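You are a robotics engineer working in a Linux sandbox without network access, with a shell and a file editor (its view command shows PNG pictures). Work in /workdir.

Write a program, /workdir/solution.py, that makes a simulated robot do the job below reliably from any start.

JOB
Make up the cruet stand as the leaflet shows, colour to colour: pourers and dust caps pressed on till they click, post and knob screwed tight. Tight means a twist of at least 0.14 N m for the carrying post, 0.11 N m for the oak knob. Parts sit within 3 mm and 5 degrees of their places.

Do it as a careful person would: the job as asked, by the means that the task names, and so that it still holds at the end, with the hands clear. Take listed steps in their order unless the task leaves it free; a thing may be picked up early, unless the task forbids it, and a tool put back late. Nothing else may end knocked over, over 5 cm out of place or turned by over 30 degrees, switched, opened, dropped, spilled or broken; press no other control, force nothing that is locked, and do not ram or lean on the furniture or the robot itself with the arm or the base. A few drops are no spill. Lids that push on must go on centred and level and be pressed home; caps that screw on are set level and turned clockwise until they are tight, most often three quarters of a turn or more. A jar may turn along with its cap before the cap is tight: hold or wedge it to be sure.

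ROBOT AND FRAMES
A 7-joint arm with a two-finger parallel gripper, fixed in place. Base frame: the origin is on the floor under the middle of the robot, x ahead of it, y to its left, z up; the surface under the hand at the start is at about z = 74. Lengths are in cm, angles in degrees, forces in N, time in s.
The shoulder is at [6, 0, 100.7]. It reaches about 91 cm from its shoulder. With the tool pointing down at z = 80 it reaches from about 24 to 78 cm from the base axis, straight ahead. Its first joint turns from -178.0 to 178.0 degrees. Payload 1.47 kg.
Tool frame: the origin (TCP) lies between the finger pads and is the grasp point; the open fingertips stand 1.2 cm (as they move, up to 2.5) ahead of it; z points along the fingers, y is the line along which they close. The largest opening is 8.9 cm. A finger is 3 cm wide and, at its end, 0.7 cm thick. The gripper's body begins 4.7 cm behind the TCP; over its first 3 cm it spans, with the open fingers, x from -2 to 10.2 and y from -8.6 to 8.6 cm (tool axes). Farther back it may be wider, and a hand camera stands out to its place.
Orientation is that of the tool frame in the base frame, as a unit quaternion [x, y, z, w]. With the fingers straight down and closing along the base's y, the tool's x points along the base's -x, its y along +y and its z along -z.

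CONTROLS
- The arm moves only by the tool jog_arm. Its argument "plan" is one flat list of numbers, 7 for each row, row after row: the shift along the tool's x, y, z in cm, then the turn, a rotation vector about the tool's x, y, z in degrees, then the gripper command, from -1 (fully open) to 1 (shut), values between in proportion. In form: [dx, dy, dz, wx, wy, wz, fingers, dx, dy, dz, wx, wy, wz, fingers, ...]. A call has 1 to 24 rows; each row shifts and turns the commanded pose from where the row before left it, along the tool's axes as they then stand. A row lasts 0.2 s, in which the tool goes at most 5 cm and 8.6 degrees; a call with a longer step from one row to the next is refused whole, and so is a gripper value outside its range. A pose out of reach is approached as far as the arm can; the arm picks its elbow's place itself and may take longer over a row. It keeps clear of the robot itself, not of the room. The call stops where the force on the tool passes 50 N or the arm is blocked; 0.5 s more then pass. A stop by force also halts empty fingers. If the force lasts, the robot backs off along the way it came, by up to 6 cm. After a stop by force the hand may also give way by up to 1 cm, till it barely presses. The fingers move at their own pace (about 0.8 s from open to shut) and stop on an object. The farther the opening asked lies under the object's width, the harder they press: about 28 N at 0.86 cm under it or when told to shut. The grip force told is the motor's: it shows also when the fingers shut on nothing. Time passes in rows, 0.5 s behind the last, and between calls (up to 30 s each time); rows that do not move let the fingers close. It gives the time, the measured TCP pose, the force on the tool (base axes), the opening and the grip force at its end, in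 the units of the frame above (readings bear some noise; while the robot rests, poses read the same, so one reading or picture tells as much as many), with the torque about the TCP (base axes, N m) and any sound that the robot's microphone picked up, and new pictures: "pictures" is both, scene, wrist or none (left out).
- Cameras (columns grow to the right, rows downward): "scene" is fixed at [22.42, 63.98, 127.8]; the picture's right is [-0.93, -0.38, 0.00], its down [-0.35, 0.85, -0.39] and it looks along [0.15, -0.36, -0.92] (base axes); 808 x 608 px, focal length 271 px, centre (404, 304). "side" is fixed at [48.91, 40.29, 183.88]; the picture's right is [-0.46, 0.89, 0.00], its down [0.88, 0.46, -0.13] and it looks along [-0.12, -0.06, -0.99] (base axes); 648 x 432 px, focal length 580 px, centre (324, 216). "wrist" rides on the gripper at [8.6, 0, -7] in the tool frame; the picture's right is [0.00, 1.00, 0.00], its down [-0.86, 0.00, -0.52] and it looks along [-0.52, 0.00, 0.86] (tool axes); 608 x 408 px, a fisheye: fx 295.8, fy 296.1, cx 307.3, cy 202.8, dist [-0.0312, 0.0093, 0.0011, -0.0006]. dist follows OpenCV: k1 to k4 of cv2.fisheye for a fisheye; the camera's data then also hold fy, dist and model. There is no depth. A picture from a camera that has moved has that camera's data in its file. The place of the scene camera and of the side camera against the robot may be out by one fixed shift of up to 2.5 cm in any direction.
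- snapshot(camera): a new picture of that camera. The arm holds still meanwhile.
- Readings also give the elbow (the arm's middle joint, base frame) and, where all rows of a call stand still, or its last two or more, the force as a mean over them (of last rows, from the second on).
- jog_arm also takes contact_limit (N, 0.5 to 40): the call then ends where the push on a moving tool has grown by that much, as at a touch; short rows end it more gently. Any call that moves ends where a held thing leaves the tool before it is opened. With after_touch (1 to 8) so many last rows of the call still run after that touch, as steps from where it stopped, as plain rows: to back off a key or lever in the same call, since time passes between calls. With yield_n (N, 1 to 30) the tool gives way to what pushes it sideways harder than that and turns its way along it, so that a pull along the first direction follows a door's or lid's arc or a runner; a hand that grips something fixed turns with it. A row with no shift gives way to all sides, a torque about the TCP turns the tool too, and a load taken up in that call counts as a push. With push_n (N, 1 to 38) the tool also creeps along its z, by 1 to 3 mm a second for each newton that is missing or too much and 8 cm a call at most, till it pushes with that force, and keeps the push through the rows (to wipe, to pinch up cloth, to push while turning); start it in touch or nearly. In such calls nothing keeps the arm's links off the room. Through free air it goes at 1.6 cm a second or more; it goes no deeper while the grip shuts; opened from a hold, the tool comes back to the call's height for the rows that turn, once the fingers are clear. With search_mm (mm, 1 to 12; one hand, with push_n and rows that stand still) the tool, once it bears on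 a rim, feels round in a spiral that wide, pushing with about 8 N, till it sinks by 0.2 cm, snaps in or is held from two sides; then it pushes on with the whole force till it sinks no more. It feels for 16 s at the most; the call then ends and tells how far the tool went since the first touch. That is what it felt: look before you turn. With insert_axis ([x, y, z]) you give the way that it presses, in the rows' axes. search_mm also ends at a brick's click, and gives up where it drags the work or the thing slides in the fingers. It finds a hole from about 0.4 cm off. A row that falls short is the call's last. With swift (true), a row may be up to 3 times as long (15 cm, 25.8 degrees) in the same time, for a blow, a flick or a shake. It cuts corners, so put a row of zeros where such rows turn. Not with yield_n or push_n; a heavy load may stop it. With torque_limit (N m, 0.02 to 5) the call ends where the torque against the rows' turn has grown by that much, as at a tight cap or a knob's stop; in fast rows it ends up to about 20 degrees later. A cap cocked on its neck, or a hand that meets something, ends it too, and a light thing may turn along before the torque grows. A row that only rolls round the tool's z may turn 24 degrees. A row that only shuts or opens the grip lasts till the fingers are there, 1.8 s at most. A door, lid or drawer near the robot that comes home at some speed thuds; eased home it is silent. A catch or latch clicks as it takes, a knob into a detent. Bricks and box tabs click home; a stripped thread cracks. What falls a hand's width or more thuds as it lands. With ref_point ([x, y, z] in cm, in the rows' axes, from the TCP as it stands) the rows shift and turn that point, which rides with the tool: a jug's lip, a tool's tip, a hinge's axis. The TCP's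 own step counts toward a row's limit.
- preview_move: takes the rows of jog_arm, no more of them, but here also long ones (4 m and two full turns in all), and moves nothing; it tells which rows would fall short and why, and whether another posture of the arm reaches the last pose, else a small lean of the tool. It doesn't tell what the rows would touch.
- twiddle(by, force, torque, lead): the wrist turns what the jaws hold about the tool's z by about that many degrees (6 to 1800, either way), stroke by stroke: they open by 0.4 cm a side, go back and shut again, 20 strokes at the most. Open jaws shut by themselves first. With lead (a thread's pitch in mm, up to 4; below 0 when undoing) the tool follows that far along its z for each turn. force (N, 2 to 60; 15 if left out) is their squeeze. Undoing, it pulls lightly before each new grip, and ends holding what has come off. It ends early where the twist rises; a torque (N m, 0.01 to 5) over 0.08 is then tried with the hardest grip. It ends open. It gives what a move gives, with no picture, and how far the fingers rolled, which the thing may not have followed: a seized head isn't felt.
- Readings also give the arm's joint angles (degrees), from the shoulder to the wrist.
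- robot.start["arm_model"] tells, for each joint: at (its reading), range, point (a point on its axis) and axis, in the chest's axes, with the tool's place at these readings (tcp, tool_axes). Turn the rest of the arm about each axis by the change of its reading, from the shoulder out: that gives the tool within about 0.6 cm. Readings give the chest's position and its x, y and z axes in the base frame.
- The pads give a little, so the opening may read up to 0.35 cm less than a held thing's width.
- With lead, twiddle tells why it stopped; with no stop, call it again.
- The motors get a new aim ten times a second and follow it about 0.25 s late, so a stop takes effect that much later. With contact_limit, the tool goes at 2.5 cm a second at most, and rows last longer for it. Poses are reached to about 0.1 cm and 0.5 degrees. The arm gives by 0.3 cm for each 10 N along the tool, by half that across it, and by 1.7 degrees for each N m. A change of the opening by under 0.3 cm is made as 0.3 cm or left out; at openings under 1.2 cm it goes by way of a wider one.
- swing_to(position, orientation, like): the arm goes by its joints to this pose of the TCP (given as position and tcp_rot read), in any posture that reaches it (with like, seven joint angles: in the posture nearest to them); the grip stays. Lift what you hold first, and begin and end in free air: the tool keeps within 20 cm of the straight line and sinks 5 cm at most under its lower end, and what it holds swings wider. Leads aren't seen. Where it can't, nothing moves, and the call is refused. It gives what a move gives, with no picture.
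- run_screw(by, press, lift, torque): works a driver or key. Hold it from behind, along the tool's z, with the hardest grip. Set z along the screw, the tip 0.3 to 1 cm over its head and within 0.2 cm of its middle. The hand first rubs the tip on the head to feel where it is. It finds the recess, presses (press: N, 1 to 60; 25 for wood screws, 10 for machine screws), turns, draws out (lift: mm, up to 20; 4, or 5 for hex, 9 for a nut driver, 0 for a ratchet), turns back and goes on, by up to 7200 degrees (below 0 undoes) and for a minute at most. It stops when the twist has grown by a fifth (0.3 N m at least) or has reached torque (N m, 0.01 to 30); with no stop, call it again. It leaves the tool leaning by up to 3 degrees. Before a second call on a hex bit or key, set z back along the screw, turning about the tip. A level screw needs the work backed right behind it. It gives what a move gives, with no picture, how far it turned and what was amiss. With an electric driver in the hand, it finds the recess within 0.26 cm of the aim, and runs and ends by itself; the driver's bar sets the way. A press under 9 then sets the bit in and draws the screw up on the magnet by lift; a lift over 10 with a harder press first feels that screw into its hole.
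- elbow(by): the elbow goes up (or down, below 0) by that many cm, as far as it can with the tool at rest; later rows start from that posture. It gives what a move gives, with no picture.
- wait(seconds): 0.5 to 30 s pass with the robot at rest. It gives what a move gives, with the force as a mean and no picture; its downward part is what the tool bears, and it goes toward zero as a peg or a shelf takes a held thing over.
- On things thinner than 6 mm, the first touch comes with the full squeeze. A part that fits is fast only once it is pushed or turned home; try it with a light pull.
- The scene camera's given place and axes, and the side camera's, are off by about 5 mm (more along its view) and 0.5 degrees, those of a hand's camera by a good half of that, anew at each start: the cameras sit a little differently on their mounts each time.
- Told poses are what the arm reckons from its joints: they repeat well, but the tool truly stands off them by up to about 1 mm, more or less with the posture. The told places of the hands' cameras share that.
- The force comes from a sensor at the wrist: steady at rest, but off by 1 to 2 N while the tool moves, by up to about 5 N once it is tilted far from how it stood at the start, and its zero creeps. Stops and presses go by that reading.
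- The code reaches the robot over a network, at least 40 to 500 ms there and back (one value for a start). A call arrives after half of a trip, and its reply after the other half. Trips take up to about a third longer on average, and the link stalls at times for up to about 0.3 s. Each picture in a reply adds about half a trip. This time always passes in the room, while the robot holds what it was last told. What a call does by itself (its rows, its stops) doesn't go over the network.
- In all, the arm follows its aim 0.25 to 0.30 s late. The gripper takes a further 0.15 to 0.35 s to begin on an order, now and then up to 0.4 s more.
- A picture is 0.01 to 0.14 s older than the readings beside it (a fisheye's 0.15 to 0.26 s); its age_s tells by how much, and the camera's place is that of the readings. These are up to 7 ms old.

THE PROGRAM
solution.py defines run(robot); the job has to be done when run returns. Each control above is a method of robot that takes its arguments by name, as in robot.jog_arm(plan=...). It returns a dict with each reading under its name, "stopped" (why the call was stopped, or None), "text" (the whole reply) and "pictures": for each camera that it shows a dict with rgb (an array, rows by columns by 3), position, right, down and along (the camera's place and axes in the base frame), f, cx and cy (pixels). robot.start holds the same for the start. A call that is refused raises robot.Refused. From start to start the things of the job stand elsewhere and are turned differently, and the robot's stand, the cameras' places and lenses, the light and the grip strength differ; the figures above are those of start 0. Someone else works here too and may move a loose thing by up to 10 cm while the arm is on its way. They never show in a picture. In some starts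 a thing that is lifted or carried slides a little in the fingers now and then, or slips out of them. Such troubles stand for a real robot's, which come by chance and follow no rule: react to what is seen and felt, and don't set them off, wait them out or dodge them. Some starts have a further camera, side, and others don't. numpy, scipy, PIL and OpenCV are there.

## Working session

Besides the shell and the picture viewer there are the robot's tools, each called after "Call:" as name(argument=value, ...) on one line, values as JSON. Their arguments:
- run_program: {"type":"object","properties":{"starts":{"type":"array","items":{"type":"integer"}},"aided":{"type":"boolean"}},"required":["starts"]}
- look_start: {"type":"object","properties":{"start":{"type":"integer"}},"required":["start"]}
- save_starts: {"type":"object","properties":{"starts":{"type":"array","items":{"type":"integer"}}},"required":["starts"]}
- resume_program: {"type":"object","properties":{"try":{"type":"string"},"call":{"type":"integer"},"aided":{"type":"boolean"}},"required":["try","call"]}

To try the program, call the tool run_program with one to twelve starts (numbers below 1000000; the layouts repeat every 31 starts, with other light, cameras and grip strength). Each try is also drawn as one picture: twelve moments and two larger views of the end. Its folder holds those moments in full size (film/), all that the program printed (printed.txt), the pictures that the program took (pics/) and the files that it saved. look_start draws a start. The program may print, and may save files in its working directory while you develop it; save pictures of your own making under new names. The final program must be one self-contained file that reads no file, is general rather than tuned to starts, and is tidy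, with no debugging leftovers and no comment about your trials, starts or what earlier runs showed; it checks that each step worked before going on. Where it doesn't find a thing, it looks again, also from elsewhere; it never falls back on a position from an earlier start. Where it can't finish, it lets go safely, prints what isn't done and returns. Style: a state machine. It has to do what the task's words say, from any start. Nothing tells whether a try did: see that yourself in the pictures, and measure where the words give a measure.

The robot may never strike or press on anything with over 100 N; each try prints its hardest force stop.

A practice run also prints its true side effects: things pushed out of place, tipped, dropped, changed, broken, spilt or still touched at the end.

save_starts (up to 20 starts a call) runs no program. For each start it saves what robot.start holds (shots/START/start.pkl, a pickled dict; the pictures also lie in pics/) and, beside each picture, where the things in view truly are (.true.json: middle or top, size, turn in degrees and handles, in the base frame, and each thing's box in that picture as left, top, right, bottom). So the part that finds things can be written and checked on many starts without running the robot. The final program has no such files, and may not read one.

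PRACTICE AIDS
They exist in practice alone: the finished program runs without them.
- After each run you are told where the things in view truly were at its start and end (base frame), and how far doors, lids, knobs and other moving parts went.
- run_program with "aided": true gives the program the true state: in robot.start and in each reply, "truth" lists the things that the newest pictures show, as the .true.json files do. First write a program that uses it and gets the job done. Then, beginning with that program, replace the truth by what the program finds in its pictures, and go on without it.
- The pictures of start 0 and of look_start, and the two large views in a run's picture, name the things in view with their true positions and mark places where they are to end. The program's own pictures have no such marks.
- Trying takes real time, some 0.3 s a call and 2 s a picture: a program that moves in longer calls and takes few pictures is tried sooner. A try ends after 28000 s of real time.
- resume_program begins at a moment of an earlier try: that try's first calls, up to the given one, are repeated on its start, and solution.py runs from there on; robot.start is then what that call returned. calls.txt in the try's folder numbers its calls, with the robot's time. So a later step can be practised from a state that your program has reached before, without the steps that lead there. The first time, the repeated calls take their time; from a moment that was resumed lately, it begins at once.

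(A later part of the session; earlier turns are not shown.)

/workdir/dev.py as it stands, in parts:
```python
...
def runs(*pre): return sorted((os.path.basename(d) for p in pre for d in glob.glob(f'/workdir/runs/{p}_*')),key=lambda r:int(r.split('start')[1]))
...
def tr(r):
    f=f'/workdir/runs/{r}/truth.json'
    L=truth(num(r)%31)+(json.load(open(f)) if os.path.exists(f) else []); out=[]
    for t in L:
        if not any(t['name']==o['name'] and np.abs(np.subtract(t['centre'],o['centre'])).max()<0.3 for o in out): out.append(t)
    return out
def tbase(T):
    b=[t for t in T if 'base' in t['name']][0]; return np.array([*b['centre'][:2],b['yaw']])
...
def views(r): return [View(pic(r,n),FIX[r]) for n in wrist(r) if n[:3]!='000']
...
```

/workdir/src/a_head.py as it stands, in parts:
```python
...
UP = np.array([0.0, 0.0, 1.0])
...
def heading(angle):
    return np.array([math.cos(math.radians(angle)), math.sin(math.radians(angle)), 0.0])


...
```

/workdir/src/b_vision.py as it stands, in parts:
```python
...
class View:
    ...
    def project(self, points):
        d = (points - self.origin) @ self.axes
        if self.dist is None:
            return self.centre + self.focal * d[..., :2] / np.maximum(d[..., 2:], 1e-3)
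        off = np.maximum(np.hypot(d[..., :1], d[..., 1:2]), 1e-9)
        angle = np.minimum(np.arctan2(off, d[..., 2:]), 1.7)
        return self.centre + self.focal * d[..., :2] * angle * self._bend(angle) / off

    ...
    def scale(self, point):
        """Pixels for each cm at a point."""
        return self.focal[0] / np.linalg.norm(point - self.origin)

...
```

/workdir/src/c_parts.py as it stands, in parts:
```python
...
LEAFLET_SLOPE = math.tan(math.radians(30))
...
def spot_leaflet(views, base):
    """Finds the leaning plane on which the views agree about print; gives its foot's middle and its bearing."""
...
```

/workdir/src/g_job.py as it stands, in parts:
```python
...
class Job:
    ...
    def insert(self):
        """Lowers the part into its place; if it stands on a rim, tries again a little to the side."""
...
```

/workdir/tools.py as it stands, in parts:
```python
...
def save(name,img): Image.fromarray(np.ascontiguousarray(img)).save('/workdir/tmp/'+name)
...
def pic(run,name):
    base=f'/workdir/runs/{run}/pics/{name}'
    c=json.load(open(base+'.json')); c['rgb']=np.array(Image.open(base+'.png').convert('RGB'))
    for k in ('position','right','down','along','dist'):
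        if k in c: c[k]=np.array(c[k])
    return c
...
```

```bash
cd /workdir && cat src/g_job.py dbg.py dev.py
```

```text
# ---------------------------------------------------------------- the job

TWISTS = np.arange(-130.0, 131.0, 10.0)
PITCHES = (0, 4, 8, 12, 16, 20, 25, 30, 35, 40)
MARGIN = 0.4


class Trouble(Exception):
    """The job can't go on."""


@dataclass
class Grip:
    """How a part lies in the hand: its foot in the tool's frame, and the pitch at which it is upright."""

    foot: np.ndarray
    pitch: float

    @classmethod
    def planned(cls, kind, pitch):
        """The grip with the fingertips' lower corners at the part's holding height."""
        s, c = math.sin(math.radians(pitch)), math.cos(math.radians(pitch))
        x = -1.5 * pitch / 45
        return cls(np.array([x, 0, 2.5]) - (kind.hold + (1.5 + x) * s) * np.array([s, 0, -c]), pitch)

    def poses(self, foot, twists):
        """The hand's poses with the part upright on this point."""
        poses = np.array([pose_at(foot, twist, self.pitch) for twist in twists])
        for _ in range(3):
            poses[:, :3] = foot - tool_axes(poses) @ self.foot
        return poses

    def pose(self, foot, twist):
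        return self.poses(foot, [twist])[0]

    def balls(self, kind):
        """Balls in the tool's frame that cover the part."""
        radius, top = kind.body[0]
        up = turn([0, -self.pitch, 0]) @ -UP
        return [(*self.foot + height * up, radius) for height in np.arange(min(radius, top), top + 0.1, max(radius, 2))]


def drawn_back(poses, kind):
    """The poses with the fingers drawn back from over a part."""
    back = np.zeros_like(poses)
    back[..., :3] = max(6.0, kind.body[-1][1] - kind.hold + 2.6) * tool_axes(poses)[..., 2]
    return poses - back


def loose_width(kind):
    return kind.width + 1.8


class Job:
    """The state machine. Each state is a method that returns the next one."""

    def __init__(self, robot):
        self.robot, self.arm, self.table = robot, Arm(robot), Table()
        self.part = self.grip = self.twist = None
        self.tries = Counter()

    def run(self):
        state = self.survey
        while state:
            try:
                state = state()
            except (Trouble, self.robot.Refused) as trouble:
                print(f"Stopping: {trouble}")
                state = None if state == self.finish else self.finish
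        for part in self.table.parts:
            if not part.fitted:
                print(f"Not done: {part}")

    # ---- helpers

    def count(self, what, limit):
        """Counts another go at something with the present part."""
        self.tries[self.part, what] += 1
        if self.tries[self.part, what] > limit:
            raise Trouble(f"{self.part or 'the stand'}: too many goes to {what}")
        return self.tries[self.part, what]

    def space(self, **options):
        held = self.table.held
        if held:
            return self.table.space(held.kind.width, self.grip.balls(held.kind), **options)
        return self.table.space(max(self.arm.width, (1 - self.arm.fingers) * OPEN / 2), **options)

    def travel(self, goal, **options):
        """Goes to a pose by a clear way, low if it carries something."""
        for _ in range(2):
            way = self.space().way(self.arm.pose, goal, 0.1 if self.table.held else 0.0)
            if way is None:
                raise Trouble(f"no clear way for {self.part}")
            if self.arm.follow(way, 3.0 if self.table.held else 4.5, rest=2, **options):
                return
        raise Trouble(f"the arm was stopped: {self.arm.reply['stopped']}")

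    def look_from(self, pose):
        self.travel(pose, pictures="wrist")
        return self.arm.look()

    def look_round(self, middle, shift=0):
        """Pictures of the whole work place, from above all that stands there."""
        views = []
        self.arm.set_fingers(OPEN, now=False)
        for angle, radius, pitch in ((0, 46, 35), (32, 46, 35), (28, 35, 15), (-8, 35, 15), (-42, 35, 15), (-32, 46, 35)):
            point = SHOULDER + (radius + shift / 3) * heading(middle + angle + shift)
            if not self.arm.follow([pose_at(at_height(point, 108), 0, pitch)], 4.5, rest=2, pictures="wrist"):
                raise Trouble(f"the arm was stopped: {self.arm.reply['stopped']}")
            views.append(self.arm.look())
            if abs(self.arm.joints[2]) > 25:
                self.arm.raise_elbow()
        return [views[i] for i in (0, 1, 5, 2, 3, 4)]

    def pick_options(self, part, grip, foot):
        """For each twist, the room there is to take a part from this point."""
        poses = grip.poses(foot, TWISTS)
        space = self.table.space(loose_width(part.kind), skip=self.table.column(part) if foot[2] > 77 else [part],
                                 rack=part.kind not in (POST, POURER))
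        return self.room_at(space, poses, part.kind, part.kind.rest > TABLE and 3.3 or 2.0)

    def fit_options(self, part, grip):
        """For each twist, the room there is to put a part in its place."""
        poses = grip.poses(self.table.place_for(part), TWISTS)
        space = self.table.space(loose_width(part.kind), skip=self.table.column(part))
        return self.room_at(space, poses, part.kind, part.kind.entry - part.kind.seat + 2.0)

    @staticmethod
    def room_at(space, poses, kind, lift):
        back = drawn_back(poses, kind)
        return np.min([space.room(p) for p in (poses, (poses + back) / 2, back, raised(poses, lift))], 0)

    @staticmethod
    def best_twist(rooms, liked):
        """The cost and the twist of the best of these options."""
        costs = np.where(rooms > MARGIN, 3 / np.clip(rooms, 0.1, 2.5) + (abs(TWISTS - liked) + abs(TWISTS)) / 250, np.inf)
        return costs.min(), TWISTS[costs.argmin()]

    def plan_pick(self, part):
        """The cost, grip and twist to take a part with, if possible such that it can go straight on."""
        plans = []
        for pitch in PITCHES:
            grip = Grip.planned(part.kind, pitch)
            onward, liked = self.best_twist(self.fit_options(part, grip), 0)
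            cost, twist = self.best_twist(self.pick_options(part, grip, part.foot), liked)
            plans.append((cost + min(onward, 12 if part.kind.rest == TABLE else np.inf) + pitch / 8, grip, twist))
        return min(plans, key=lambda plan: plan[0])

    def let_go(self):
        """Opens the fingers and draws back for a look."""
        kind = self.part.kind
        self.arm.ease()
        self.arm.set_fingers(loose_width(kind))
        self.table.held = None
        self.arm.follow([drawn_back(self.arm.pose, kind)], 2.0, rest=2, pictures="wrist")
        return self.arm.look()

    def holds(self):
        return abs(self.arm.width - self.part.kind.width) < 0.45

    def held_foot(self):
        return self.arm.position + self.arm.axes @ self.grip.foot

    def see_held(self, view):
        """Checks how the part lies in the fingers."""
        arm, grip, pivot = self.arm, self.grip, np.array([0, 0, 1.8])

        def shifted(p):
            return Grip(pivot + p[:3] + turn([0, p[3], 0]) @ (grip.foot - pivot), grip.pitch - p[3])

        def scene(p):
            now = shifted(p)
            return [self.part.item(view, arm.position + arm.axes @ now.foot, turn((arm.pose[4] - now.pitch) * arm.axes[:, 1]))]

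        if self.part.kind.shape:
            self.tight = settle(scene, np.zeros(4), [0.03, 0.03, 0.02, 0.2], (4, 2))
            self.loose = settle(scene, np.zeros(4), [0.4, 0.05, 0.6, 6], (10, 6, 3, 2))

    def aim(self, view):
        """Where the part's foot has to go, by the base and what already stands in its well."""
        target = self.table.place_for(self.part)
        below = [p for p in self.table.column(self.part) if p.fitted and p.kind.shape]
        if below:
            guide = below[-1] if below[-1].kind is POURER else below[0]
            foot, found = locate(guide, [view], guide.foot, 0.2)
            if found[0] > 0.7 * guide.kind.likeness:
                guide.foot = foot
            target = at_height(guide.foot, target[2])
        return target

    # ---- states

    def survey(self):
        """Finds the base, the leaflet and the parts, and how the camera sits on the hand."""
        arm, table = self.arm, self.table
        guesses = [spot_base(View(picture)) for picture in self.robot.start["pictures"].values()]
        middles = [azimuth(guess) for guess in guesses if guess is not None][:1]
        arm.follow([pose_at(at_height(SHOULDER + 38 * heading(azimuth(arm.pose)), 112), arm.pose[3])])
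        for middle in middles + [azimuth(arm.pose) + 40, 90]:
            views = self.look_round(middle)
            guesses = [guess for guess in map(spot_base, views) if guess is not None]
            if guesses and abs(azimuth(guesses[0]) - middle) > 20:
                views = self.look_round(azimuth(guesses[0]))
            if guesses:
                break
        else:
            raise Trouble("the base wasn't found")
        table.base, arm.fix, _ = calibrate(views, guesses[0])
        table.leaflet = spot_leaflet(views[:3], table.base)
        table.identify(views)
        table.fence(12.5)
        for twist in (-120, -40, 40, 120):
            poses = np.array([pose_at(at_height(table.base - 2 * heading(azimuth(table.base) - twist), z), twist)
                              for z in (88, 92, 96, 100)])
            views += [self.look_from(pose) for pose in poses[self.space().room(poses) > 2.5][:1]]
        table.base, arm.fix, _ = calibrate(views, table.base)
        for view in views:
            view.correct(arm.fix)
        for part in table.parts:
            part.foot = None
        table.identify(views)
        table.fence(12.5)
        return self.choose

    def search(self):
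        """Looks again, from other places each time, for the parts that aren't where they were."""
        shift = (0, 12, -9, 6, -4)[self.count("find it", 5) - 1]
        self.travel(pose_at(at_height(SHOULDER + 44 * heading(azimuth(self.table.base)), 108), 0, 20))
        views = self.look_round(azimuth(self.table.base), shift)
        for view in views:
            self.table.update(view)
        self.table.identify(views)
        self.table.fence(8)
        return self.choose

    def choose(self):
        """Takes up the next step of the leaflet, beginning with the part that is easiest to get at."""
        todo = [p for p in self.table.parts if not p.fitted]
        if not todo:
            return self.finish
        self.part = next((p for p in todo if p.foot is None), None)
        if self.part:
            return self.search
        self.part = min((p for p in todo if p.kind is todo[0].kind), key=lambda p: self.plan_pick(p)[0])
        return self.approach

    def approach(self):
        """Goes over the part and sees that it is still there."""
        self.count("take it", 8)
        part, expected = self.part, self.part.foot
        cost, self.grip, self.twist = self.plan_pick(part)
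        if cost == np.inf:
            raise Trouble(f"no room to take {part}")
        self.arm.set_fingers(loose_width(part.kind), now=False)
        view = self.look_from(drawn_back(self.grip.pose(part.foot, self.twist), part.kind))
        seen = part in self.table.update(view)
        if part.kind in (POST, POURER):
            seen = self.table.see_rack([view])
        self.table.fence(8)
        if not seen:
            part.foot = None
            return self.search
        return self.approach if gap(part.foot, expected) > 0.8 else self.take

    def take(self):
        """Grips the part and lifts it clear."""
        arm, part = self.arm, self.part
        pose = self.grip.pose(part.foot, self.twist)
        if not arm.follow([drawn_back(pose, part.kind), pose], 2.0, contact_limit=5) and arm.pose[2] > pose[2] + 0.4:
            self.let_go()
            return self.approach
        arm.trim(pose, within=0.07)
        arm.set_fingers(0)
        if not self.holds():
            self.let_go()
            return self.approach
        self.grip = Grip((part.foot - arm.position) @ arm.axes * [1, 0, 1], arm.pose[4])
        self.table.held = part
        arm.follow([raised(arm.pose, 2.0 if part.kind.rest == TABLE else 3.3)], 1.2)
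        return self.carry

    def carry(self):
        """Brings the part over its place."""
        part = self.part
        cost, self.twist = self.best_twist(self.fit_options(part, self.grip), self.twist)
        if cost == np.inf:
            return self.park
        expected = self.table.place_for(part)
        view = self.look_from(self.grip.pose(at_height(expected, part.kind.entry + 2), self.twist))
        if not self.holds():
            return self.lost
        self.see_held(view)
        self.table.update(view)
        if not self.table.see_base(view):
            raise Trouble("the base is gone")
        if gap(self.table.place_for(part), expected) > 0.8:
            return self.carry
        self.target = self.aim(view)
        return self.insert

    def park(self):
        """Sets the part down where it can be taken with a better grip."""
        raise Trouble("park")

    def lost(self):
        """The part has left the fingers."""
        self.table.held = self.part.foot = None
        return self.search

    def insert(self):
        """Lowers the part into its place; if it stands on a rim, tries again a little to the side."""
        arm, kind = self.arm, self.part.kind
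        ahead, aside = unit(arm.axes[:, 0] * [1, 1, 0]), arm.axes[:, 1]
        for x, y in ((0, 0), (1, 0), (-1, 0), (0, 1), (0, -1), (2, 0), (-2, 0), (1.2, 1.2), (-1.2, -1.2), (1.2, -1.2), (-1.2, 1.2)):
            target = self.target + 0.12 * (x * ahead + y * aside)
            above = self.grip.pose(at_height(target, kind.entry + 0.5), self.twist)
            arm.follow([above], 1.0, rest=1, contact_limit=4)
            arm.trim(above, self.grip.foot)
            arm.heard = ""
            down = (target[2] - 0.3 - self.held_foot()[2]) * UP @ arm.axes
            arm.jog([[*down / 10, 0, 0, 0]] * 10, contact_limit=4)
            if not self.holds():
                return self.lost
            if self.held_foot()[2] < kind.seat + 0.55 * (kind.entry - kind.seat):
                self.part.foot = self.held_foot()
                return self.screw if kind.torque else self.press if kind.clicks else self.check
        raise Trouble(f"{self.part} doesn't go in")

    def press(self):
        """Pushes the part home, first as it is held, then with the shut fingers from above."""
        arm, kind = self.arm, self.part.kind
        for _ in range(2):
            if "snap" not in arm.heard:
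                arm.jog([[*-0.1 * UP @ arm.axes, 0, 0, 0]] * 5)
        if "snap" not in arm.heard:
            raise Trouble("no click")
        return self.check

    def screw(self):
        """Takes the part squarely and turns it until it is tight."""
        arm, kind = self.arm, self.part.kind
        arm.ease()
        arm.set_fingers(kind.width + 1.0)
        self.table.held = None
        self.grip = Grip.planned(kind, 0)
        pose = self.grip.pose(at_height(self.target, self.part.foot[2]), arm.pose[3])
        arm.follow([pose], 1.0, rest=1)
        arm.trim(pose)
        for _ in range(4):
            reply = arm.take(self.robot.twiddle(by=1200, force=15, torque=kind.torque, lead=1.0))
            if "torque asked for" in reply["text"]:
                return self.check
        raise Trouble(f"{self.part} doesn't get tight")

    def check(self):
        """Lets go and sees that the part sits in its place."""
        part = self.part
        view = self.let_go()
        part.foot, part.fitted = at_height(self.target, part.kind.seat), True
        if part.kind.shape:
            self.checked = foot, found = locate(part, [view], part.foot, 0.3, 0.5)
        self.table.update(view)
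        if abs(self.arm.joints[2]) > 30:
            self.travel(pose_at(at_height(SHOULDER + 46 * heading(azimuth(self.arm.pose)), 110), self.arm.pose[3]))
            self.arm.raise_elbow()
        return self.choose

    def finish(self):
        """Takes the hand clear of everything."""
        if self.table.held:
            self.let_go()
        self.travel(pose_at(at_height(SHOULDER + 38 * heading(azimuth(self.arm.pose)), 112), self.arm.pose[3]))


def run(robot):
    Job(robot).run()


import pickle as _pk
np.set_printoptions(suppress=True,linewidth=200,precision=2)
_L=open('log.txt','w')
def _P(*x): _L.write(' '.join(str(v) for v in x)+'\n'); _L.flush()
_CR={'green':'olive','blue':'rice','red':'wine','yellow':'sunflower'}
def _truth(job,p,near):
    T=job.arm.reply.get('truth') or []
    key={'post':'carrying post','cruet':f"{_CR.get(p.colour)}",'collar':'collar','pourer':f'{p.colour} pourer','cap':f'{p.colour} dust cap','knob':'oak knob'}[p.kind.name]
    L=[t for t in T if key in t['name']]
    if not L or near is None: return ''
    t=min(L,key=lambda t:gap(t['centre'],near))
    return f"true-est {np.array([*t['centre'][:2],t['foot_top_z'][0]])-near} tilt {t['tilt']}"
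def _wrap(name):
    f=getattr(Job,name)
    def g(self):
        self.tight=self.loose=self.checked=None
        try: n=f(self)
        except BaseException as e:
            _P(name,self.part,'EXC',repr(e),self.arm.reply['text'][-300:]); raise
        a=self.arm; p=self.part; x=''
        if name=='survey': x=f'fix {a.fix} base {self.table.base} leaflet {self.table.leaflet} missing {[str(q) for q in self.table.parts if q.foot is None]}'
        if name=='approach': x=f'pitch {self.grip.pitch} twist {self.twist} foot {p.foot} '+_truth(self,p,p.foot)
        if name in('take','carry','insert','press') and self.table.held: x=f'w {a.width} g {a.reply["gripper_force"]} F {a.reply["ft_force"]} foot {self.held_foot()} '+_truth(self,p,self.held_foot())
        if name=='carry' and self.tight: x+=f' tight {self.tight[1]} loose {self.loose[0]} {self.loose[1]}'
        if name=='carry' and hasattr(self,'target'): x+=f' aim {(self.target-self.table.place_for(p))[:2]} tw {self.twist}'
        if name in('insert','press','screw'): x+=f' heard {a.heard!r}'
        if name=='screw': x+=f" rolled {a.reply.get('fingers rolled')} z {a.position[2]}"
        if name=='check': x=(f'seen {self.checked[0]-self.table.place_for(p)} {self.checked[1]} ' if self.checked else '')+_truth(self,p,self.table.place_for(p))
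        if name!='choose' or n.__name__!='approach': _P(f"{_N[0]} t{a.reply['time']:.0f} {name}>{n.__name__ if n else None} {p} q3 {a.joints[2]:.0f}",x)
        return n
    g.__name__=name; setattr(Job,name,g)
for _n in 'survey search choose approach take carry park lost insert press screw check finish inspect'.split():
    if hasattr(Job,_n): _wrap(_n)
_N=[0]
_take=Arm.take
def _t(self,reply):
    _N[0]+=1
    if reply.get('stopped') and 'push on' not in str(reply['stopped']): _P('   stopped:',str(reply['stopped'])[:150],reply['position'],reply['ft_force'])
    if reply.get('heard') and reply['heard']!='snap': _P('   heard:',reply['heard'])
    return _take(self,reply)
Arm.take=_t
import glob,os
from tools import *
for f in sorted(glob.glob('/workdir/src/[a-z]_*.py')): exec(compile(open(f).read(),f,'exec'))
def wrist(run): return sorted(n[:-4] for n in os.listdir(f'/workdir/runs/{run}/pics') if n.endswith('wrist.png'))
def crop(items,k=4,pad=14,size=300,reach=3,tintmap=False):
    view=items[0][0]
    E=[find_edges(*it,reach) for it in items]
    Q=[view.project(e[0]@it[4].T+it[3]) for e,it in zip(E,items)]
    A=np.vstack(Q); c=(A.max(0)+A.min(0))/2; h=(A.max(0)-A.min(0)).max()/2+pad; k=size/2/h
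    M=np.array([[k,0,size/2-k*c[0]],[0,k,size/2-k*c[1]]])
    src=np.clip(view.rgb*200,0,255).astype(np.uint8) if not tintmap else np.dstack([np.clip(view.tint(items[0][2])*255,0,255).astype(np.uint8)]*3)
    im=cv2.warpAffine(src,M,(size,size),flags=cv2.INTER_CUBIC)
    for e,q in zip(E,Q):
        for p in q: cv2.circle(im,tuple(np.round(p*k+M[:,2]).astype(int)),1,(255,0,255),-1)
        for p in e[2][e[3]]: cv2.circle(im,tuple(np.round(p*k+M[:,2]).astype(int)),1,(0,255,255),-1)
    return im
def runs(*pre): return sorted((os.path.basename(d) for p in pre for d in glob.glob(f'/workdir/runs/{p}_*')),key=lambda r:int(r.split('start')[1]))
def num(r): return int(r.split('start')[1])
def tr(r):
    f=f'/workdir/runs/{r}/truth.json'
    L=truth(num(r)%31)+(json.load(open(f)) if os.path.exists(f) else []); out=[]
    for t in L:
        if not any(t['name']==o['name'] and np.abs(np.subtract(t['centre'],o['centre'])).max()<0.3 for o in out): out.append(t)
    return out
def tbase(T):
    b=[t for t in T if 'base' in t['name']][0]; return np.array([*b['centre'][:2],b['yaw']])
np.set_printoptions(suppress=True,linewidth=200)
FIX=pickle.load(open('/workdir/fixes.pkl','rb'))
def views(r): return [View(pic(r,n),FIX[r]) for n in wrist(r) if n[:3]!='000']
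CR={'olive oil cruet':'green','rice vinegar cruet':'blue','wine vinegar cruet':'red','sunflower oil cruet':'yellow'}
FIX.update({'003_start0':FIX['008_start0'],'007_start2':FIX['009_start2'],'007_start7':FIX['008_start7']})
```

```bash
cd /workdir && cat tools.py; ls runs runs/010_start3; cat runs/010_start3/log.txt | grep -v 'force on the tool changed' | cut -c1-220 | tail -30; tail -15 runs/010_start3/calls.txt | cut -c1-260
```

```text
import pickle, json, glob, numpy as np, cv2
from PIL import Image
def load(s):
    return pickle.load(open(f'/workdir/shots/{s}/start.pkl','rb'))
def truth(s):
    out=[]
    for f in glob.glob(f'/workdir/shots/{s}/pics/*.true.json'):
        for t in json.load(open(f))['things']:
            if not any(t['name']==o['name'] and t['centre']==o['centre'] for o in out): out.append(t)
    return out
def save(name,img): Image.fromarray(np.ascontiguousarray(img)).save('/workdir/tmp/'+name)
def sheet(imgs,cols,size=None):
    if size is None: size=(max(i.shape[1] for i in imgs),max(i.shape[0] for i in imgs))
    rows=(len(imgs)+cols-1)//cols
    S=np.zeros((rows*size[1],cols*size[0],3),np.uint8)
    for k,i in enumerate(imgs):
        f=min(size[0]/i.shape[1],size[1]/i.shape[0])
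        j=cv2.resize(i,(int(i.shape[1]*f),int(i.shape[0]*f)),interpolation=cv2.INTER_AREA if f<1 else cv2.INTER_CUBIC)
        S[(k//cols)*size[1]:(k//cols)*size[1]+j.shape[0],(k%cols)*size[0]:(k%cols)*size[0]+j.shape[1]]=j
    return S
def proj(cam,P):
    P=np.asarray(P,float); d=P-np.asarray(cam['position'])
    x=d@np.asarray(cam['right']); y=d@np.asarray(cam['down']); z=d@np.asarray(cam['along'])
    if cam.get('model')=='fisheye':
        r=np.hypot(x,y); th=np.arctan2(r,z); k=cam['dist']
        td=th*(1+k[0]*th**2+k[1]*th**4+k[2]*th**6+k[3]*th**8); s=td/np.maximum(r,1e-9)
        return np.stack([cam['cx']+cam['f']*x*s,cam['cy']+cam['fy']*y*s],-1)
    z=np.where(z>1e-3,z,1e-3)
    return np.stack([cam['cx']+cam['f']*x/z,cam['cy']+cam['f']*y/z],-1)
def ortho(cam,c,ang,w,h,res,z=74):
    u,v=np.meshgrid((np.arange(w)-w/2)*res,(h/2-np.arange(h))*res)
    ca,sa=np.cos(ang),np.sin(ang)
    P=np.stack([c[0]+ca*u-sa*v,c[1]+sa*u+ca*v,np.full_like(u,z)],-1)
    q=proj(cam,P).astype(np.float32)
    return cv2.remap(cam['rgb'],q[...,0],q[...,1],cv2.INTER_CUBIC)
def pic(run,name):
    base=f'/workdir/runs/{run}/pics/{name}'
    c=json.load(open(base+'.json')); c['rgb']=np.array(Image.open(base+'.png').convert('RGB'))
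    for k in ('position','right','down','along','dist'):
        if k in c: c[k]=np.array(c[k])
    return c
def label(im,t):
    im=im.copy(); cv2.putText(im,str(t),(5,20),0,0.6,(255,0,255),2); return im
def elevation(cam,c,z0,z1,w,res,grid=1.0):
    """picture on the vertical plane through c that faces the camera, with a grid"""
    d=np.array(c[:2])-cam['position'][:2]; d/=np.linalg.norm(d); t=np.array([-d[1],d[0]])
    u,v=np.meshgrid(np.arange(-w,w,res),np.arange(z1,z0,-res))
    P=np.stack([c[0]-t[0]*u,c[1]-t[1]*u,v],-1)
    q=proj(cam,P).astype(np.float32)
    im=cv2.remap(cam['rgb'],q[...,0],q[...,1],cv2.INTER_CUBIC)
    for z in np.arange(np.ceil(z0),z1,grid):
        y=min(int((z1-z)/res),im.shape[0]-1); im[y,::4]=(255,0,255); cv2.putText(im,f'{z:.0f}',(2,y-2),0,0.45,(0,0,255),1)
    for x in np.arange(-np.floor(w),w,grid):
        xx=min(int((x+w)/res),im.shape[1]-1); im[::4,xx]=(255,0,255)
    return im
def ray(cam,uv):
    uv=np.asarray(uv,float)
    x=(uv[...,0]-cam['cx'])/cam['f']; y=(uv[...,1]-cam['cy'])/cam.get('fy',cam['f'])
    if cam.get('model')=='fisheye':
        td=np.hypot(x,y); th=td.copy(); k=cam['dist']
        for _ in range(6): th=td/(1+k[0]*th**2+k[1]*th**4+k[2]*th**6+k[3]*th**8)
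        s=np.sin(th)/np.maximum(td,1e-9); d=np.stack([x*s,y*s,np.cos(th)],-1)
    else: d=np.stack([x,y,np.ones_like(x)],-1)
    return d@np.stack([cam['right'],cam['down'],cam['along']])
def hit(cam,uv,z):
    d=ray(cam,uv); return cam['position']+d*((z-cam['position'][2])/d[...,2])[...,None]
runs:
003_start0
004_start3
005_start3
006_start3
007_start1
007_start2
007_start4
007_start5
007_start6
007_start7
008_start0
008_start12
008_start7
009_start11
009_start15
009_start19
009_start2
009_start20
009_start25
009_start28
009_start9
010_start3

runs/010_start3:
calls.txt
film
film.png
log.txt
pics
printed.txt
solution.py
88 t300 insert>check collar (yellow) q3 9 w 3.88 g 24.9 F [-0.1, -0.2, 0.8] foot [52.38 14.49 86.39] true-est [0.02 0.01 0.01] tilt 0 heard ''
90 t303 check>choose collar (yellow) q3 9 seen [-0.03 -0.08  0.02] [0.52] true-est [ 0.09 -0.02  0.  ] tilt 0
91 t307 approach>take collar (green) q3 -22 pitch 0 twist 0.0 foot [ 38.97 -35.11  74.  ] true-est [0.03 0.01 0.  ] tilt 0
97 t317 take>carry collar (green) q3 -20 w 3.84 g 24.3 F [-0.2, -0.4, 0.1] foot [ 38.91 -35.08  75.99] true-est [-0.01 -0.02  0.01] tilt 0
98 t322 carry>insert collar (green) q3 10 w 3.84 g 25.3 F [0.1, -0.2, 0.8] foot [43.   13.89 90.92] true-est [-0.    0.01 -0.02] tilt 0 tight [0.56] loose [-0.12  0.03  0.05 -2.16] [0.71] aim [ 0.02 -0.1 ] tw 20.0
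100 t326 insert>check collar (green) q3 11 w 3.84 g 25.1 F [-0.3, -0.4, 0.7] foot [42.96 13.74 86.38] true-est [ 0.04 -0.04  0.02] tilt 0 heard ''
102 t330 check>choose collar (green) q3 10 seen [-0.02 -0.17 -0.03] [0.58] true-est [ 0.06 -0.06  0.  ] tilt 0
103 t334 approach>take collar (red) q3 2 pitch 0 twist 50.0 foot [47.7  -5.06 74.  ] true-est [0.1  0.06 0.  ] tilt 0
106 t340 take>carry collar (red) q3 2 w 3.88 g 25.3 F [0.1, -0.5, 0.2] foot [47.74 -5.02 75.98] true-est [-0.04 -0.08  0.02] tilt 0
107 t345 carry>insert collar (red) q3 10 w 3.88 g 24.9 F [0.1, -0.3, 0.1] foot [43.61  4.45 90.98] true-est [-0.01 -0.05  0.02] tilt 0 tight [0.5] loose [-0.13  0.02  0.15 -2.75] [0.62] aim [-0.09  0.06] tw 110.0
109 t349 insert>check collar (red) q3 10 w 3.88 g 23.9 F [-0.2, -0.3, 0.4] foot [43.52  4.58 86.42] true-est [-0.02 -0.08 -0.02] tilt 0 heard ''
111 t352 check>choose collar (red) q3 10 seen [-0.09  0.08 -0.03] [0.53] true-est [-0.1   0.06  0.  ] tilt 0
112 t356 approach>take collar (blue) q3 5 pitch 0 twist 50.0 foot [64.08  2.28 74.  ] true-est [0.02 0.02 0.  ] tilt 0
115 t363 take>carry collar (blue) q3 4 w 3.96 g 24.5 F [-0.1, -0.5, 0.7] foot [64.04  2.25 76.04] true-est [-0.04 -0.05 -0.04] tilt 0
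116 t367 carry>insert collar (blue) q3 8 w 3.96 g 24.5 F [-0.3, -0.1, 0.3] foot [52.98  5.07 91.05] true-est [ 0.02  0.03 -0.05] tilt 0 tight [0.51] loose [-0.09  0.03  0.03 -1.72] [0.62] aim [ 0.05 -0.1 ] tw 20.0
118 t372 insert>check collar (blue) q3 8 w 3.92 g 25.5 F [-0.1, 0.1, 1.2] foot [53.06  5.06 86.41] true-est [ 0.04 -0.06 -0.01] tilt 0 heard ''
120 t375 check>choose collar (blue) q3 8 seen [ 0.08 -0.16 -0.01] [0.57] true-est [ 0.11 -0.17  0.  ] tilt 0
121 t379 approach>take pourer (yellow) q3 -10 pitch 0 twist 70.0 foot [ 57.48 -21.9   75.4 ] true-est [ 0.02 -0.1   0.  ] tilt 0
126 t388 take>carry pourer (yellow) q3 -10 w 2.6 g 25.1 F [0.3, -0.2, -0.3] foot [ 57.47 -21.91  78.75] true-est [-0.07 -0.09 -0.05] tilt 0
128 t395 carry>insert pourer (yellow) q3 10 w 2.6 g 24.4 F [0.1, -0.4, -0.1] foot [52.35 14.52 90.94] true-est [ 0.05 -0.02 -0.04] tilt 0 tight [0.19] loose [-0.01  0.   -0.08 -0.08] [0.29] aim [ 0.05 -0.03] tw 0.0
130 t399 insert>press pourer (yellow) q3 10 w 2.6 g 24.8 F [-0.4, -0.8, 0.9] foot [52.36 14.47 87.37] true-est [ 0.14  0.03 -0.07] tilt 0 heard ''
press pourer (yellow) EXC Trouble('no click')  0.13, 0.0]
width: 2.6
gripper_force: 25.3
joint angles: [7.3, 6.3, 10.5, 118.3, -1.7, 54.9, 1.4]
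elbow: [14.2, 1.99, 129.31]
joints allow a turn about the tool's z of: [170.0, -180.0]
chest position: [-0.03, -0.01, 100.7]
chest axes: [[1.0, 0.0, 0.0003], [0.0, 1.0, 0.0001], [-0.0003, -0.0001, 1.0]]
136 t409 finish>None pourer (yellow) q3 9 
121 383.3 s jog_arm
122 384.3 s jog_arm
123 385.4 s jog_arm
124 386.8 s jog_arm
125 388.0 s jog_arm
126 393.5 s jog_arm
127 394.6 s jog_arm
128 396.1 s jog_arm
129 398.7 s jog_arm
130 400.4 s jog_arm
131 402.0 s jog_arm
132 403.0 s jog_arm
133 404.9 s jog_arm
134 406.9 s jog_arm
135 409.2 s jog_arm
```

View /workdir/start0/pics/000_scene.png

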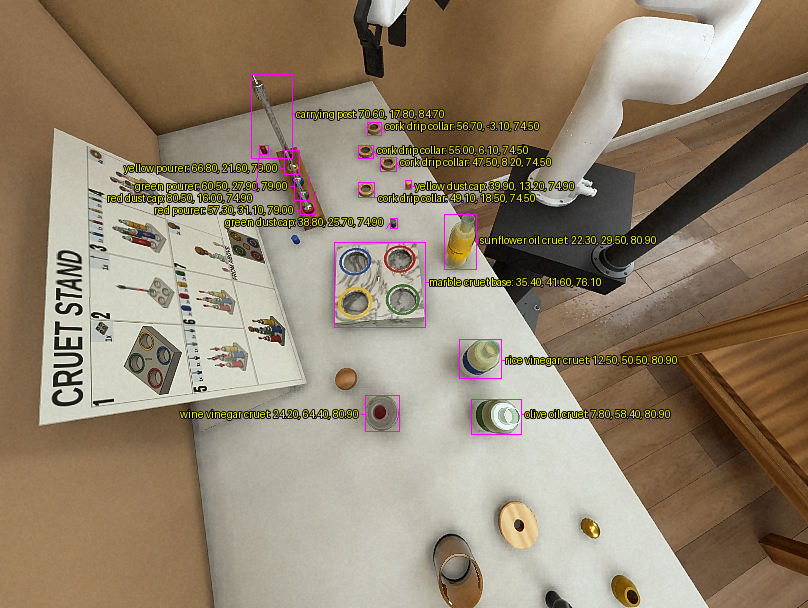

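```bash
cd /workdir && cat > solution.py <<'E'
import numpy as np
def run(robot):
    def show(t,r): print(t, r['position'], r['ft_force'], r.get('mean force'), r['width'], r['gripper_force'], r.get('heard'), r['stopped'])
    show('start',robot.start)
    r=robot.jog_arm(plan=[0,0,0.1,0,0,0,1]*5); show('5',r)
    r=robot.jog_arm(plan=[0,0,0,0,0,0,1]*3); show('still',r)
    r=robot.jog_arm(plan=[0,0,0.1,0,0,0,1]*2); show('2',r)
    r=robot.jog_arm(plan=[0,0,0.1,0,0,0,1]*3); show('3',r)
    r=robot.jog_arm(plan=[0,0,0,0,0,0,1]*3); show('still',r)
    r=robot.jog_arm(plan=[0,0,0,0,0,0,1]*10,push_n=20); show('push20',r)
    r=robot.jog_arm(plan=[0,0,-0.3,0,0,0,1]*2); show('back',r)
    r=robot.jog_arm(plan=[0,0,0,0,0,0,0]); show('open',r)
    r=robot.jog_arm(plan=[0,0,-2,0,0,0,0]*3+[0,0,0,0,0,0,0],pictures='wrist'); show('up',r)
E
```

```text
(no output)
```

Call:
resume_program(try="010_start3", call=129, aided=true)

```text
start 3: the program ran to its end; ended at 412 s after 9 calls; force stops 0; side effects: none; picture: runs/011_start3/film.png
truly, at the start (base frame, cm): marble cruet base middle [48.0, 9.5, 76.1], turned 4.0 degrees; olive oil cruet middle [60.5, 34.2, 80.9], turned -12.0 degrees; cork drip collar middle [39.0, -35.1, 74.5], turned -92.0 degrees; sunflower oil cruet middle [42.0, 42.7, 80.9], turned -164.0 degrees; cork drip collar middle [64.1, 2.3, 74.5], turned 21.0 degrees; wine vinegar cruet middle [33.5, 22.8, 80.9], turned 140.0 degrees; cork drip collar middle [47.8, -5.0, 74.5], turned -75.0 degrees; rice vinegar cruet middle [28.9, 35.6, 80.9], turned 175.0 degrees; cork drip collar middle [31.9, -26.0, 74.5], turned -179.0 degrees; carrying post middle [57.5, -27.3, 84.7], turned 180.0 degrees; green pourer middle [57.5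, -13.0, 79.0], turned -90.0 degrees; green dust cap middle [39.5, -8.9, 74.9], turned -5.0 degrees; yellow pourer middle [57.5, -22.0, 79.0], turned -90.0 degrees; yellow dust cap middle [69.9, -14.4, 74.9], turned -22.0 degrees; red pourer middle [57.5, -8.5, 79.0], turned -90.0 degrees; red dust cap middle [35.4, 5.1, 74.9], turned -8.0 degrees
truly, at the end (base frame, cm): marble cruet base middle [48.0, 9.5, 76.1], turned 4.0 degrees; olive oil cruet middle [43.0, 13.8, 82.1], turned -43.0 degrees; cork drip collar middle [43.0, 13.8, 86.9], turned -45.0 degrees; sunflower oil cruet middle [52.4, 14.5, 82.1], turned 163.0 degrees; cork drip collar middle [53.1, 5.0, 86.9], turned 55.0 degrees; wine vinegar cruet middle [43.5, 4.6, 82.1], turned 107.0 degrees; cork drip collar middle [43.5, 4.5, 86.9], turned -120.0 degrees; rice vinegar cruet middle [53.0, 5.1, 82.1], turned 104.0 degrees; cork drip collar middle [52.4, 14.5, 86.9], turned -117.0 degrees; carrying post middle [48.0, 9.5, 87.0], turned -142.0 degrees; green pourer middle [57.5, -13.0, 79.0], turned -90.0 degrees; green dust cap middle [39.5, -8.9, 74.9], turned -5.0 degrees; yellow pourer middle [52.4, 14.5, 90.8], turned 20.0 degrees; yellow dust cap middle [69.9, -14.4, 74.9], turned -22.0 degrees; red pourer middle [57.5, -8.5, 79.0], turned -90.0 degrees; red dust cap middle [35.4, 5.1, 74.9], turned -8.0 degrees
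start [52.41, 14.51, 91.66] [-0.4, -0.8, 0.9] None 2.6 25.5 None stopped in row 10: the force on the tool changed by as much as was asked; the commanded pose now lies on the row's line, as far along as the tool got
5 [52.5, 14.55, 91.67] [-1.6, -0.9, 8.3] None 2.6 24.8 None None
still [52.5, 14.55, 91.67] [-1.5, -0.9, 8.3] [-1.47, -0.91, 8.27] 2.6 25.0 None None
2 [52.54, 14.57, 91.68] [-2.0, -1.0, 11.3] None 2.6 24.7 None None
3 [52.62, 14.59, 91.65] [-2.4, -1.2, 15.4] None 2.6 24.8 None None
still [52.61, 14.59, 91.64] [-2.5, -1.1, 15.3] [-2.34, -1.14, 15.35] 2.6 25.9 None None
push20 [52.72, 14.6, 91.57] [-2.2, -0.9, 19.0] [-2.57, -1.15, 18.7] 2.6 25.2 snap None
back [52.55, 14.53, 91.53] [-1.6, -0.5, 10.7] None 2.6 24.5 None None
open [52.53, 14.53, 91.54] [-0.1, -0.4, 0.4] [-0.13, -0.43, 0.42] 4.48 0.1 None None
up [52.39, 14.48, 96.83] [0.3, -0.2, 0.4] None 4.48 0.0 None None
```

```bash
cd /workdir && ls runs/011_start3 runs/011_start3/film runs/011_start3/pics | head -40; cat runs/011_start3/calls.txt | tail -12; ls runs/007_start2/pics | head -40
```

```text
runs/011_start3:
calls.txt
film
film.png
pics
printed.txt
solution.py

runs/011_start3/film:
00_0s.png
01_20s.png
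02_34s.png
03_56s.png
04_68s.png
05_180s.png
06_202s.png
07_239s.png
08_267s.png
09_316s.png
10_352s.png
11_412s.png

runs/011_start3/pics:
166_wrist.json
166_wrist.png
127 394.6 s jog_arm
128 396.1 s jog_arm
129 398.7 s jog_arm
130 400.4 s jog_arm
131 401.6 s jog_arm
132 402.6 s jog_arm
133 403.9 s jog_arm
134 405.1 s jog_arm
135 407.8 s jog_arm
136 408.9 s jog_arm
137 410.7 s jog_arm
138 412.2 s jog_arm
000_scene.json
000_scene.png
000_side.json
000_side.png
000_wrist.json
000_wrist.png
004_wrist.json
004_wrist.png
006_wrist.json
006_wrist.png
008_wrist.json
008_wrist.png
009_wrist.json
009_wrist.png
010_wrist.json
010_wrist.png
013_wrist.json
013_wrist.png
028_wrist.json
028_wrist.png
031_wrist.json
031_wrist.png
033_wrist.json
033_wrist.png
049_wrist.json
049_wrist.png
052_wrist.json
052_wrist.png
055_wrist.json
055_wrist.png
070_wrist.json
070_wrist.png
072_wrist.json
072_wrist.png
075_wrist.json
075_wrist.png
090_wrist.json
090_wrist.png
093_wrist.json
093_wrist.png
```

View /workdir/runs/011_start3/film.png

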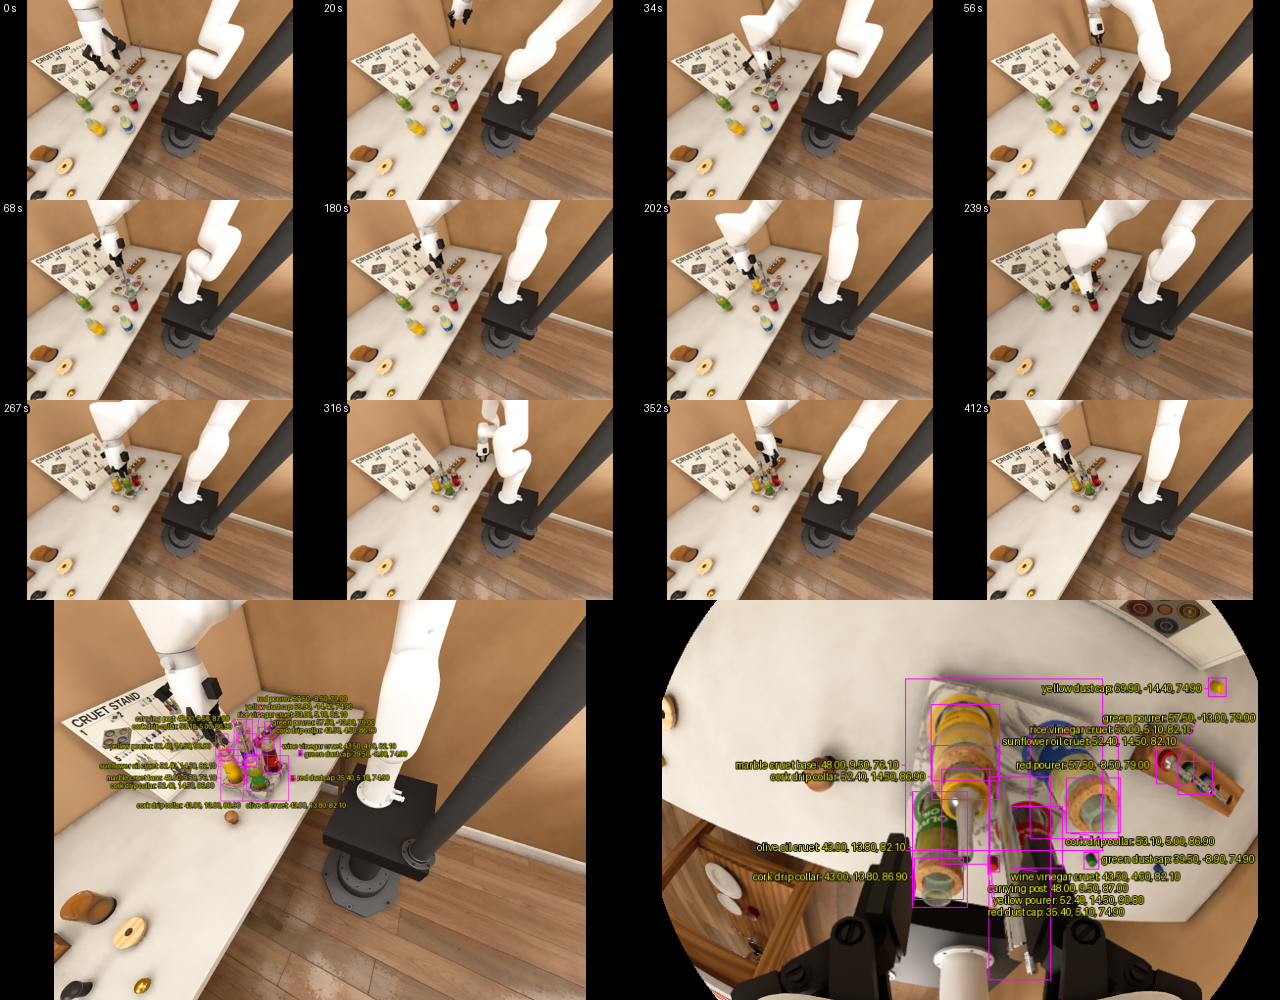

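```bash
cd /workdir && ls -t tmp | head -80 | tr '\n' ' '; cat leaf.py | head -40; python - <<'E'
from tools import *
c=pic('011_start3','166_wrist')
save('a.png',cv2.resize(c['rgb'][60:400,200:460],None,fx=3,fy=3,interpolation=cv2.INTER_CUBIC))
E
```

```text
a.png from dev import *
import time
def ink(view):
    dark=view.rgb.min(2)
    paper=cv2.morphologyEx(dark,cv2.MORPH_CLOSE,np.ones((21,21)))
    return np.where(paper>0.6,np.clip((1-dark/np.maximum(paper,.1)-0.12)/0.3,0,1),0).astype(np.float32)
def sweep(V,base,leans=(25,),fine=None):
    I=[ink(v) for v in V]; B=[cv2.GaussianBlur(i,(0,0),1.5) for i in I]
    v=V[0]; px=np.argwhere(B[0]>0.5)[:,::-1]
    px=px[np.linalg.norm(v.hit(px,TABLE)[:,:2]-base[:2],axis=1)>13]; px=px[np.linalg.norm(v.hit(px,TABLE)[:,:2]-SHOULDER[:2],axis=1)>62]
    px=px[::len(px)//500+1]; rays=v.ray(px)
    best=(0,)
    for lean in leans:
      for ang in (azimuth(base)+np.arange(-60,61,2.5) if fine is None else fine[0]+np.arange(-3,3.1,1)):
        n=heading(ang)-UP*math.tan(math.radians(lean))
        d=np.arange(9,45,0.8)+base[:2]@n[:2] if fine is None else fine[1]+np.arange(-3,3,.25)
        t=(d[:,None]-(v.origin-TABLE*UP)@n)/np.maximum(rays@n,1e-3)
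        P=v.origin+t[...,None]*rays; ok=(P[...,2]>TABLE+2)&(t>0)
        agree=np.array([np.nan_to_num(np.minimum(w.read(b,w.project(P)),0.6)-0.3) for w,b in zip(V[1:],B[1:])])*ok
        s=agree.sum((0,2)); k=s.argmax()
        if s[k]>best[0]: best=(s[k],ang,d[k],lean,P[k],agree[:,k].sum(0))
    return best
if __name__=='__main__':
  ims=[]
  for r in runs('008','009'):
    V=views(r)[:3]; b=tbase(tr(r)); t=time.time()
    s,ang,d,lean,P,ag=sweep(V,b); t=time.time()-t
    f=sweep(V,b,range(12,36,2),(ang,d))
    left=heading(ang+90); u=P[ag>0.2]@left
    print(r,round(s),round(ang),round(d,1),'fine',round(f[0]),np.round(f[1:4],1),np.percentile(u,[0,3,50,97,100]).round(),round(t,2))
    c=at_height(b,74)+heading(ang)*5
    g=np.mgrid[45:-35:-0.25,70:-70:-0.25]; G=c+g[0][...,None]*heading(ang)+g[1][...,None]*left
    im=np.nanmax([np.nan_to_num(v.read(v.rgb,v.project(G))) for v in V[1:]],0); im=(np.nan_to_num(V[0].read(V[0].rgb,V[0].project(G)))+im)/2
    im=np.clip(im*190,0,255).astype(np.uint8)
    def pp(P): return (int((70-(P-c)@left)*4),int((45-(P-c)@heading(ang))*4))
    for p in P[ag>0.2]: cv2.circle(im,pp(heading(ang)*d+left*(p@left)),2,(255,0,255),-1)
    ims.append(label(im,r))
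  save('a.png',sheet(ims,3,(470,270)))
```

View /workdir/tmp/a.png

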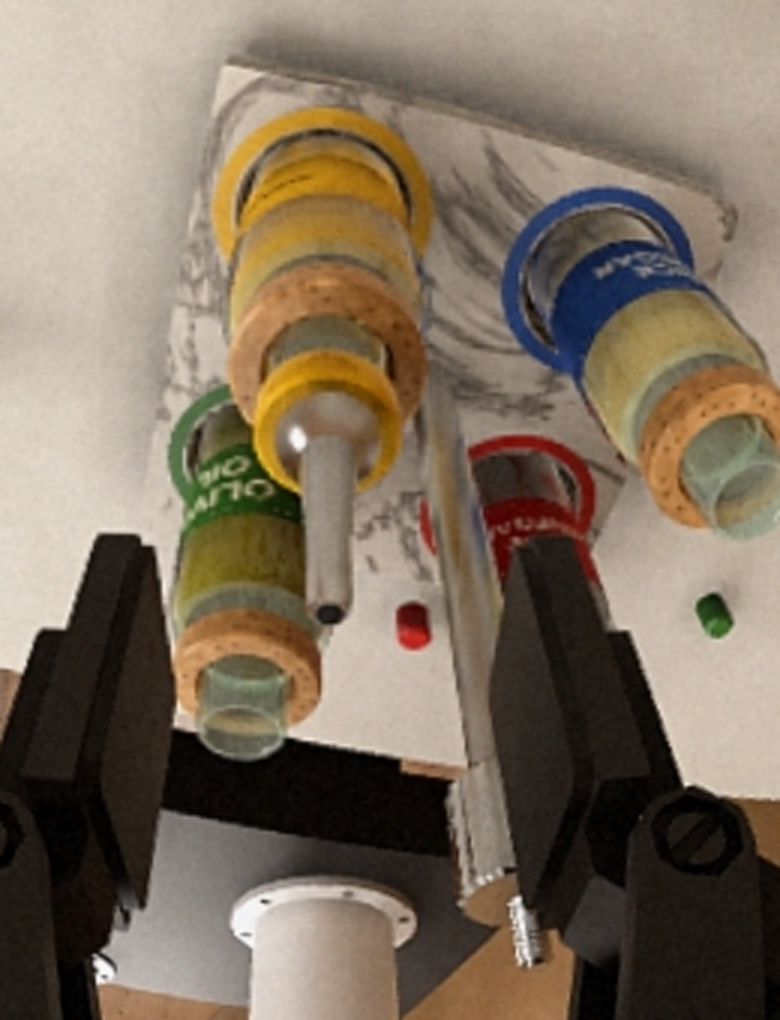

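```bash
cd /workdir && cat > tmp/lf.py <<'E'
import sys; sys.path.insert(0,'/workdir')
from dev import *
best=[]
for r in runs('008','009'):
    V=views(r); b=tbase(tr(r))
    foot,ang=spot_leaflet(V[:3],b)
    for v in V[:6]:
        mid=foot+12*(UP+LEAFLET_SLOPE*heading(ang))
        q=v.project(np.array([mid+s*21*heading(ang+90)+h*UP for s in(-1,1) for h in (-10,10)]))
        if (q>0).all() and (q<[608,408]).all(): best.append((v.scale(mid),r,v,foot,ang))
best.sort(key=lambda x:-x[0]); print([(round(x[0],1),x[1]) for x in best[:5]])
_,r,v,foot,ang=best[0]
u,h=np.meshgrid(np.arange(23,-23,-0.035),np.arange(27,0,-0.03))
P=foot+u[...,None]*heading(ang+90)+h[...,None]*(UP+LEAFLET_SLOPE*heading(ang))
save('a.png',np.clip(np.nan_to_num(cv2.remap(v.rgb,*v.project(P).astype(np.float32).transpose(2,0,1),cv2.INTER_CUBIC))*210,0,255).astype(np.uint8))
E
python tmp/lf.py; ls runs/003_start0/pics | tr '\n' ' '; cat runs/003_start0/printed.txt | head
```

```text
[(np.float64(7.6), '009_start28'), (np.float64(7.1), '009_start19'), (np.float64(5.8), '008_start12')]
000_scene.json 000_scene.png 000_side.json 000_side.png 000_wrist.json 000_wrist.png 001_scene.json 001_scene.png 001_wrist.json 001_wrist.png 002_scene.json 002_scene.png 002_wrist.json 002_wrist.png 003_wrist.json 003_wrist.png 004_side.json 004_side.png 005_wrist.json 005_wrist.png 009_wrist.json 009_wrist.png 010_wrist.json 010_wrist.png 014_wrist.json 014_wrist.png 016_wrist.json 016_wrist.png 020_wrist.json 020_wrist.png 021_wrist.json 021_wrist.png 024_wrist.json 024_wrist.png 025_wrist.json 025_wrist.png 026_wrist.json 026_wrist.png 028_wrist.json 028_wrist.png 030_scene.json 030_scene.png 030_wrist.json 030_wrist.png 031_wrist.json 031_wrist.png 032_scene.json 032_scene.png 032_wrist.json 032_wrist.png 035_scene.json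 035_scene.png 035_wrist.json 035_wrist.png 036_wrist.json 036_wrist.png 037_wrist.json 037_wrist.png 038_wrist.json 038_wrist.png 040_wrist.json 040_wrist.png dict_keys(['stopped', 'text', 'time', 'position', 'tcp_rot', 'ft_force', 'torque', 'width', 'gripper_force', 'joint angles', 'elbow', 'chest position', 'chest axes', 'truth', 'pictures', 'arm_model'])
move [ 35.4  41.6 105. ] err [-0.03  0.05  0.04] [-0.13  0.09  0.15] q [ 169.2  -18.8 -103.2   95.4  -18.5   80.8 -131.8] F [0.2, -0.4, 0.0] t 2.4 w 8.88
time: 2.4
position: [35.37, 41.65, 105.04]
tcp_rot: [-0.175, 0.985, -0.001, -0.001]
ft_force: [0.2, -0.4, 0.0]
torque: [0.07, 0.03, 0.01]
width: 8.88
gripper_force: 0.1
joint angles: [169.2, -18.8, -103.2, 95.4, -18.5, 80.8, -131.8]
```

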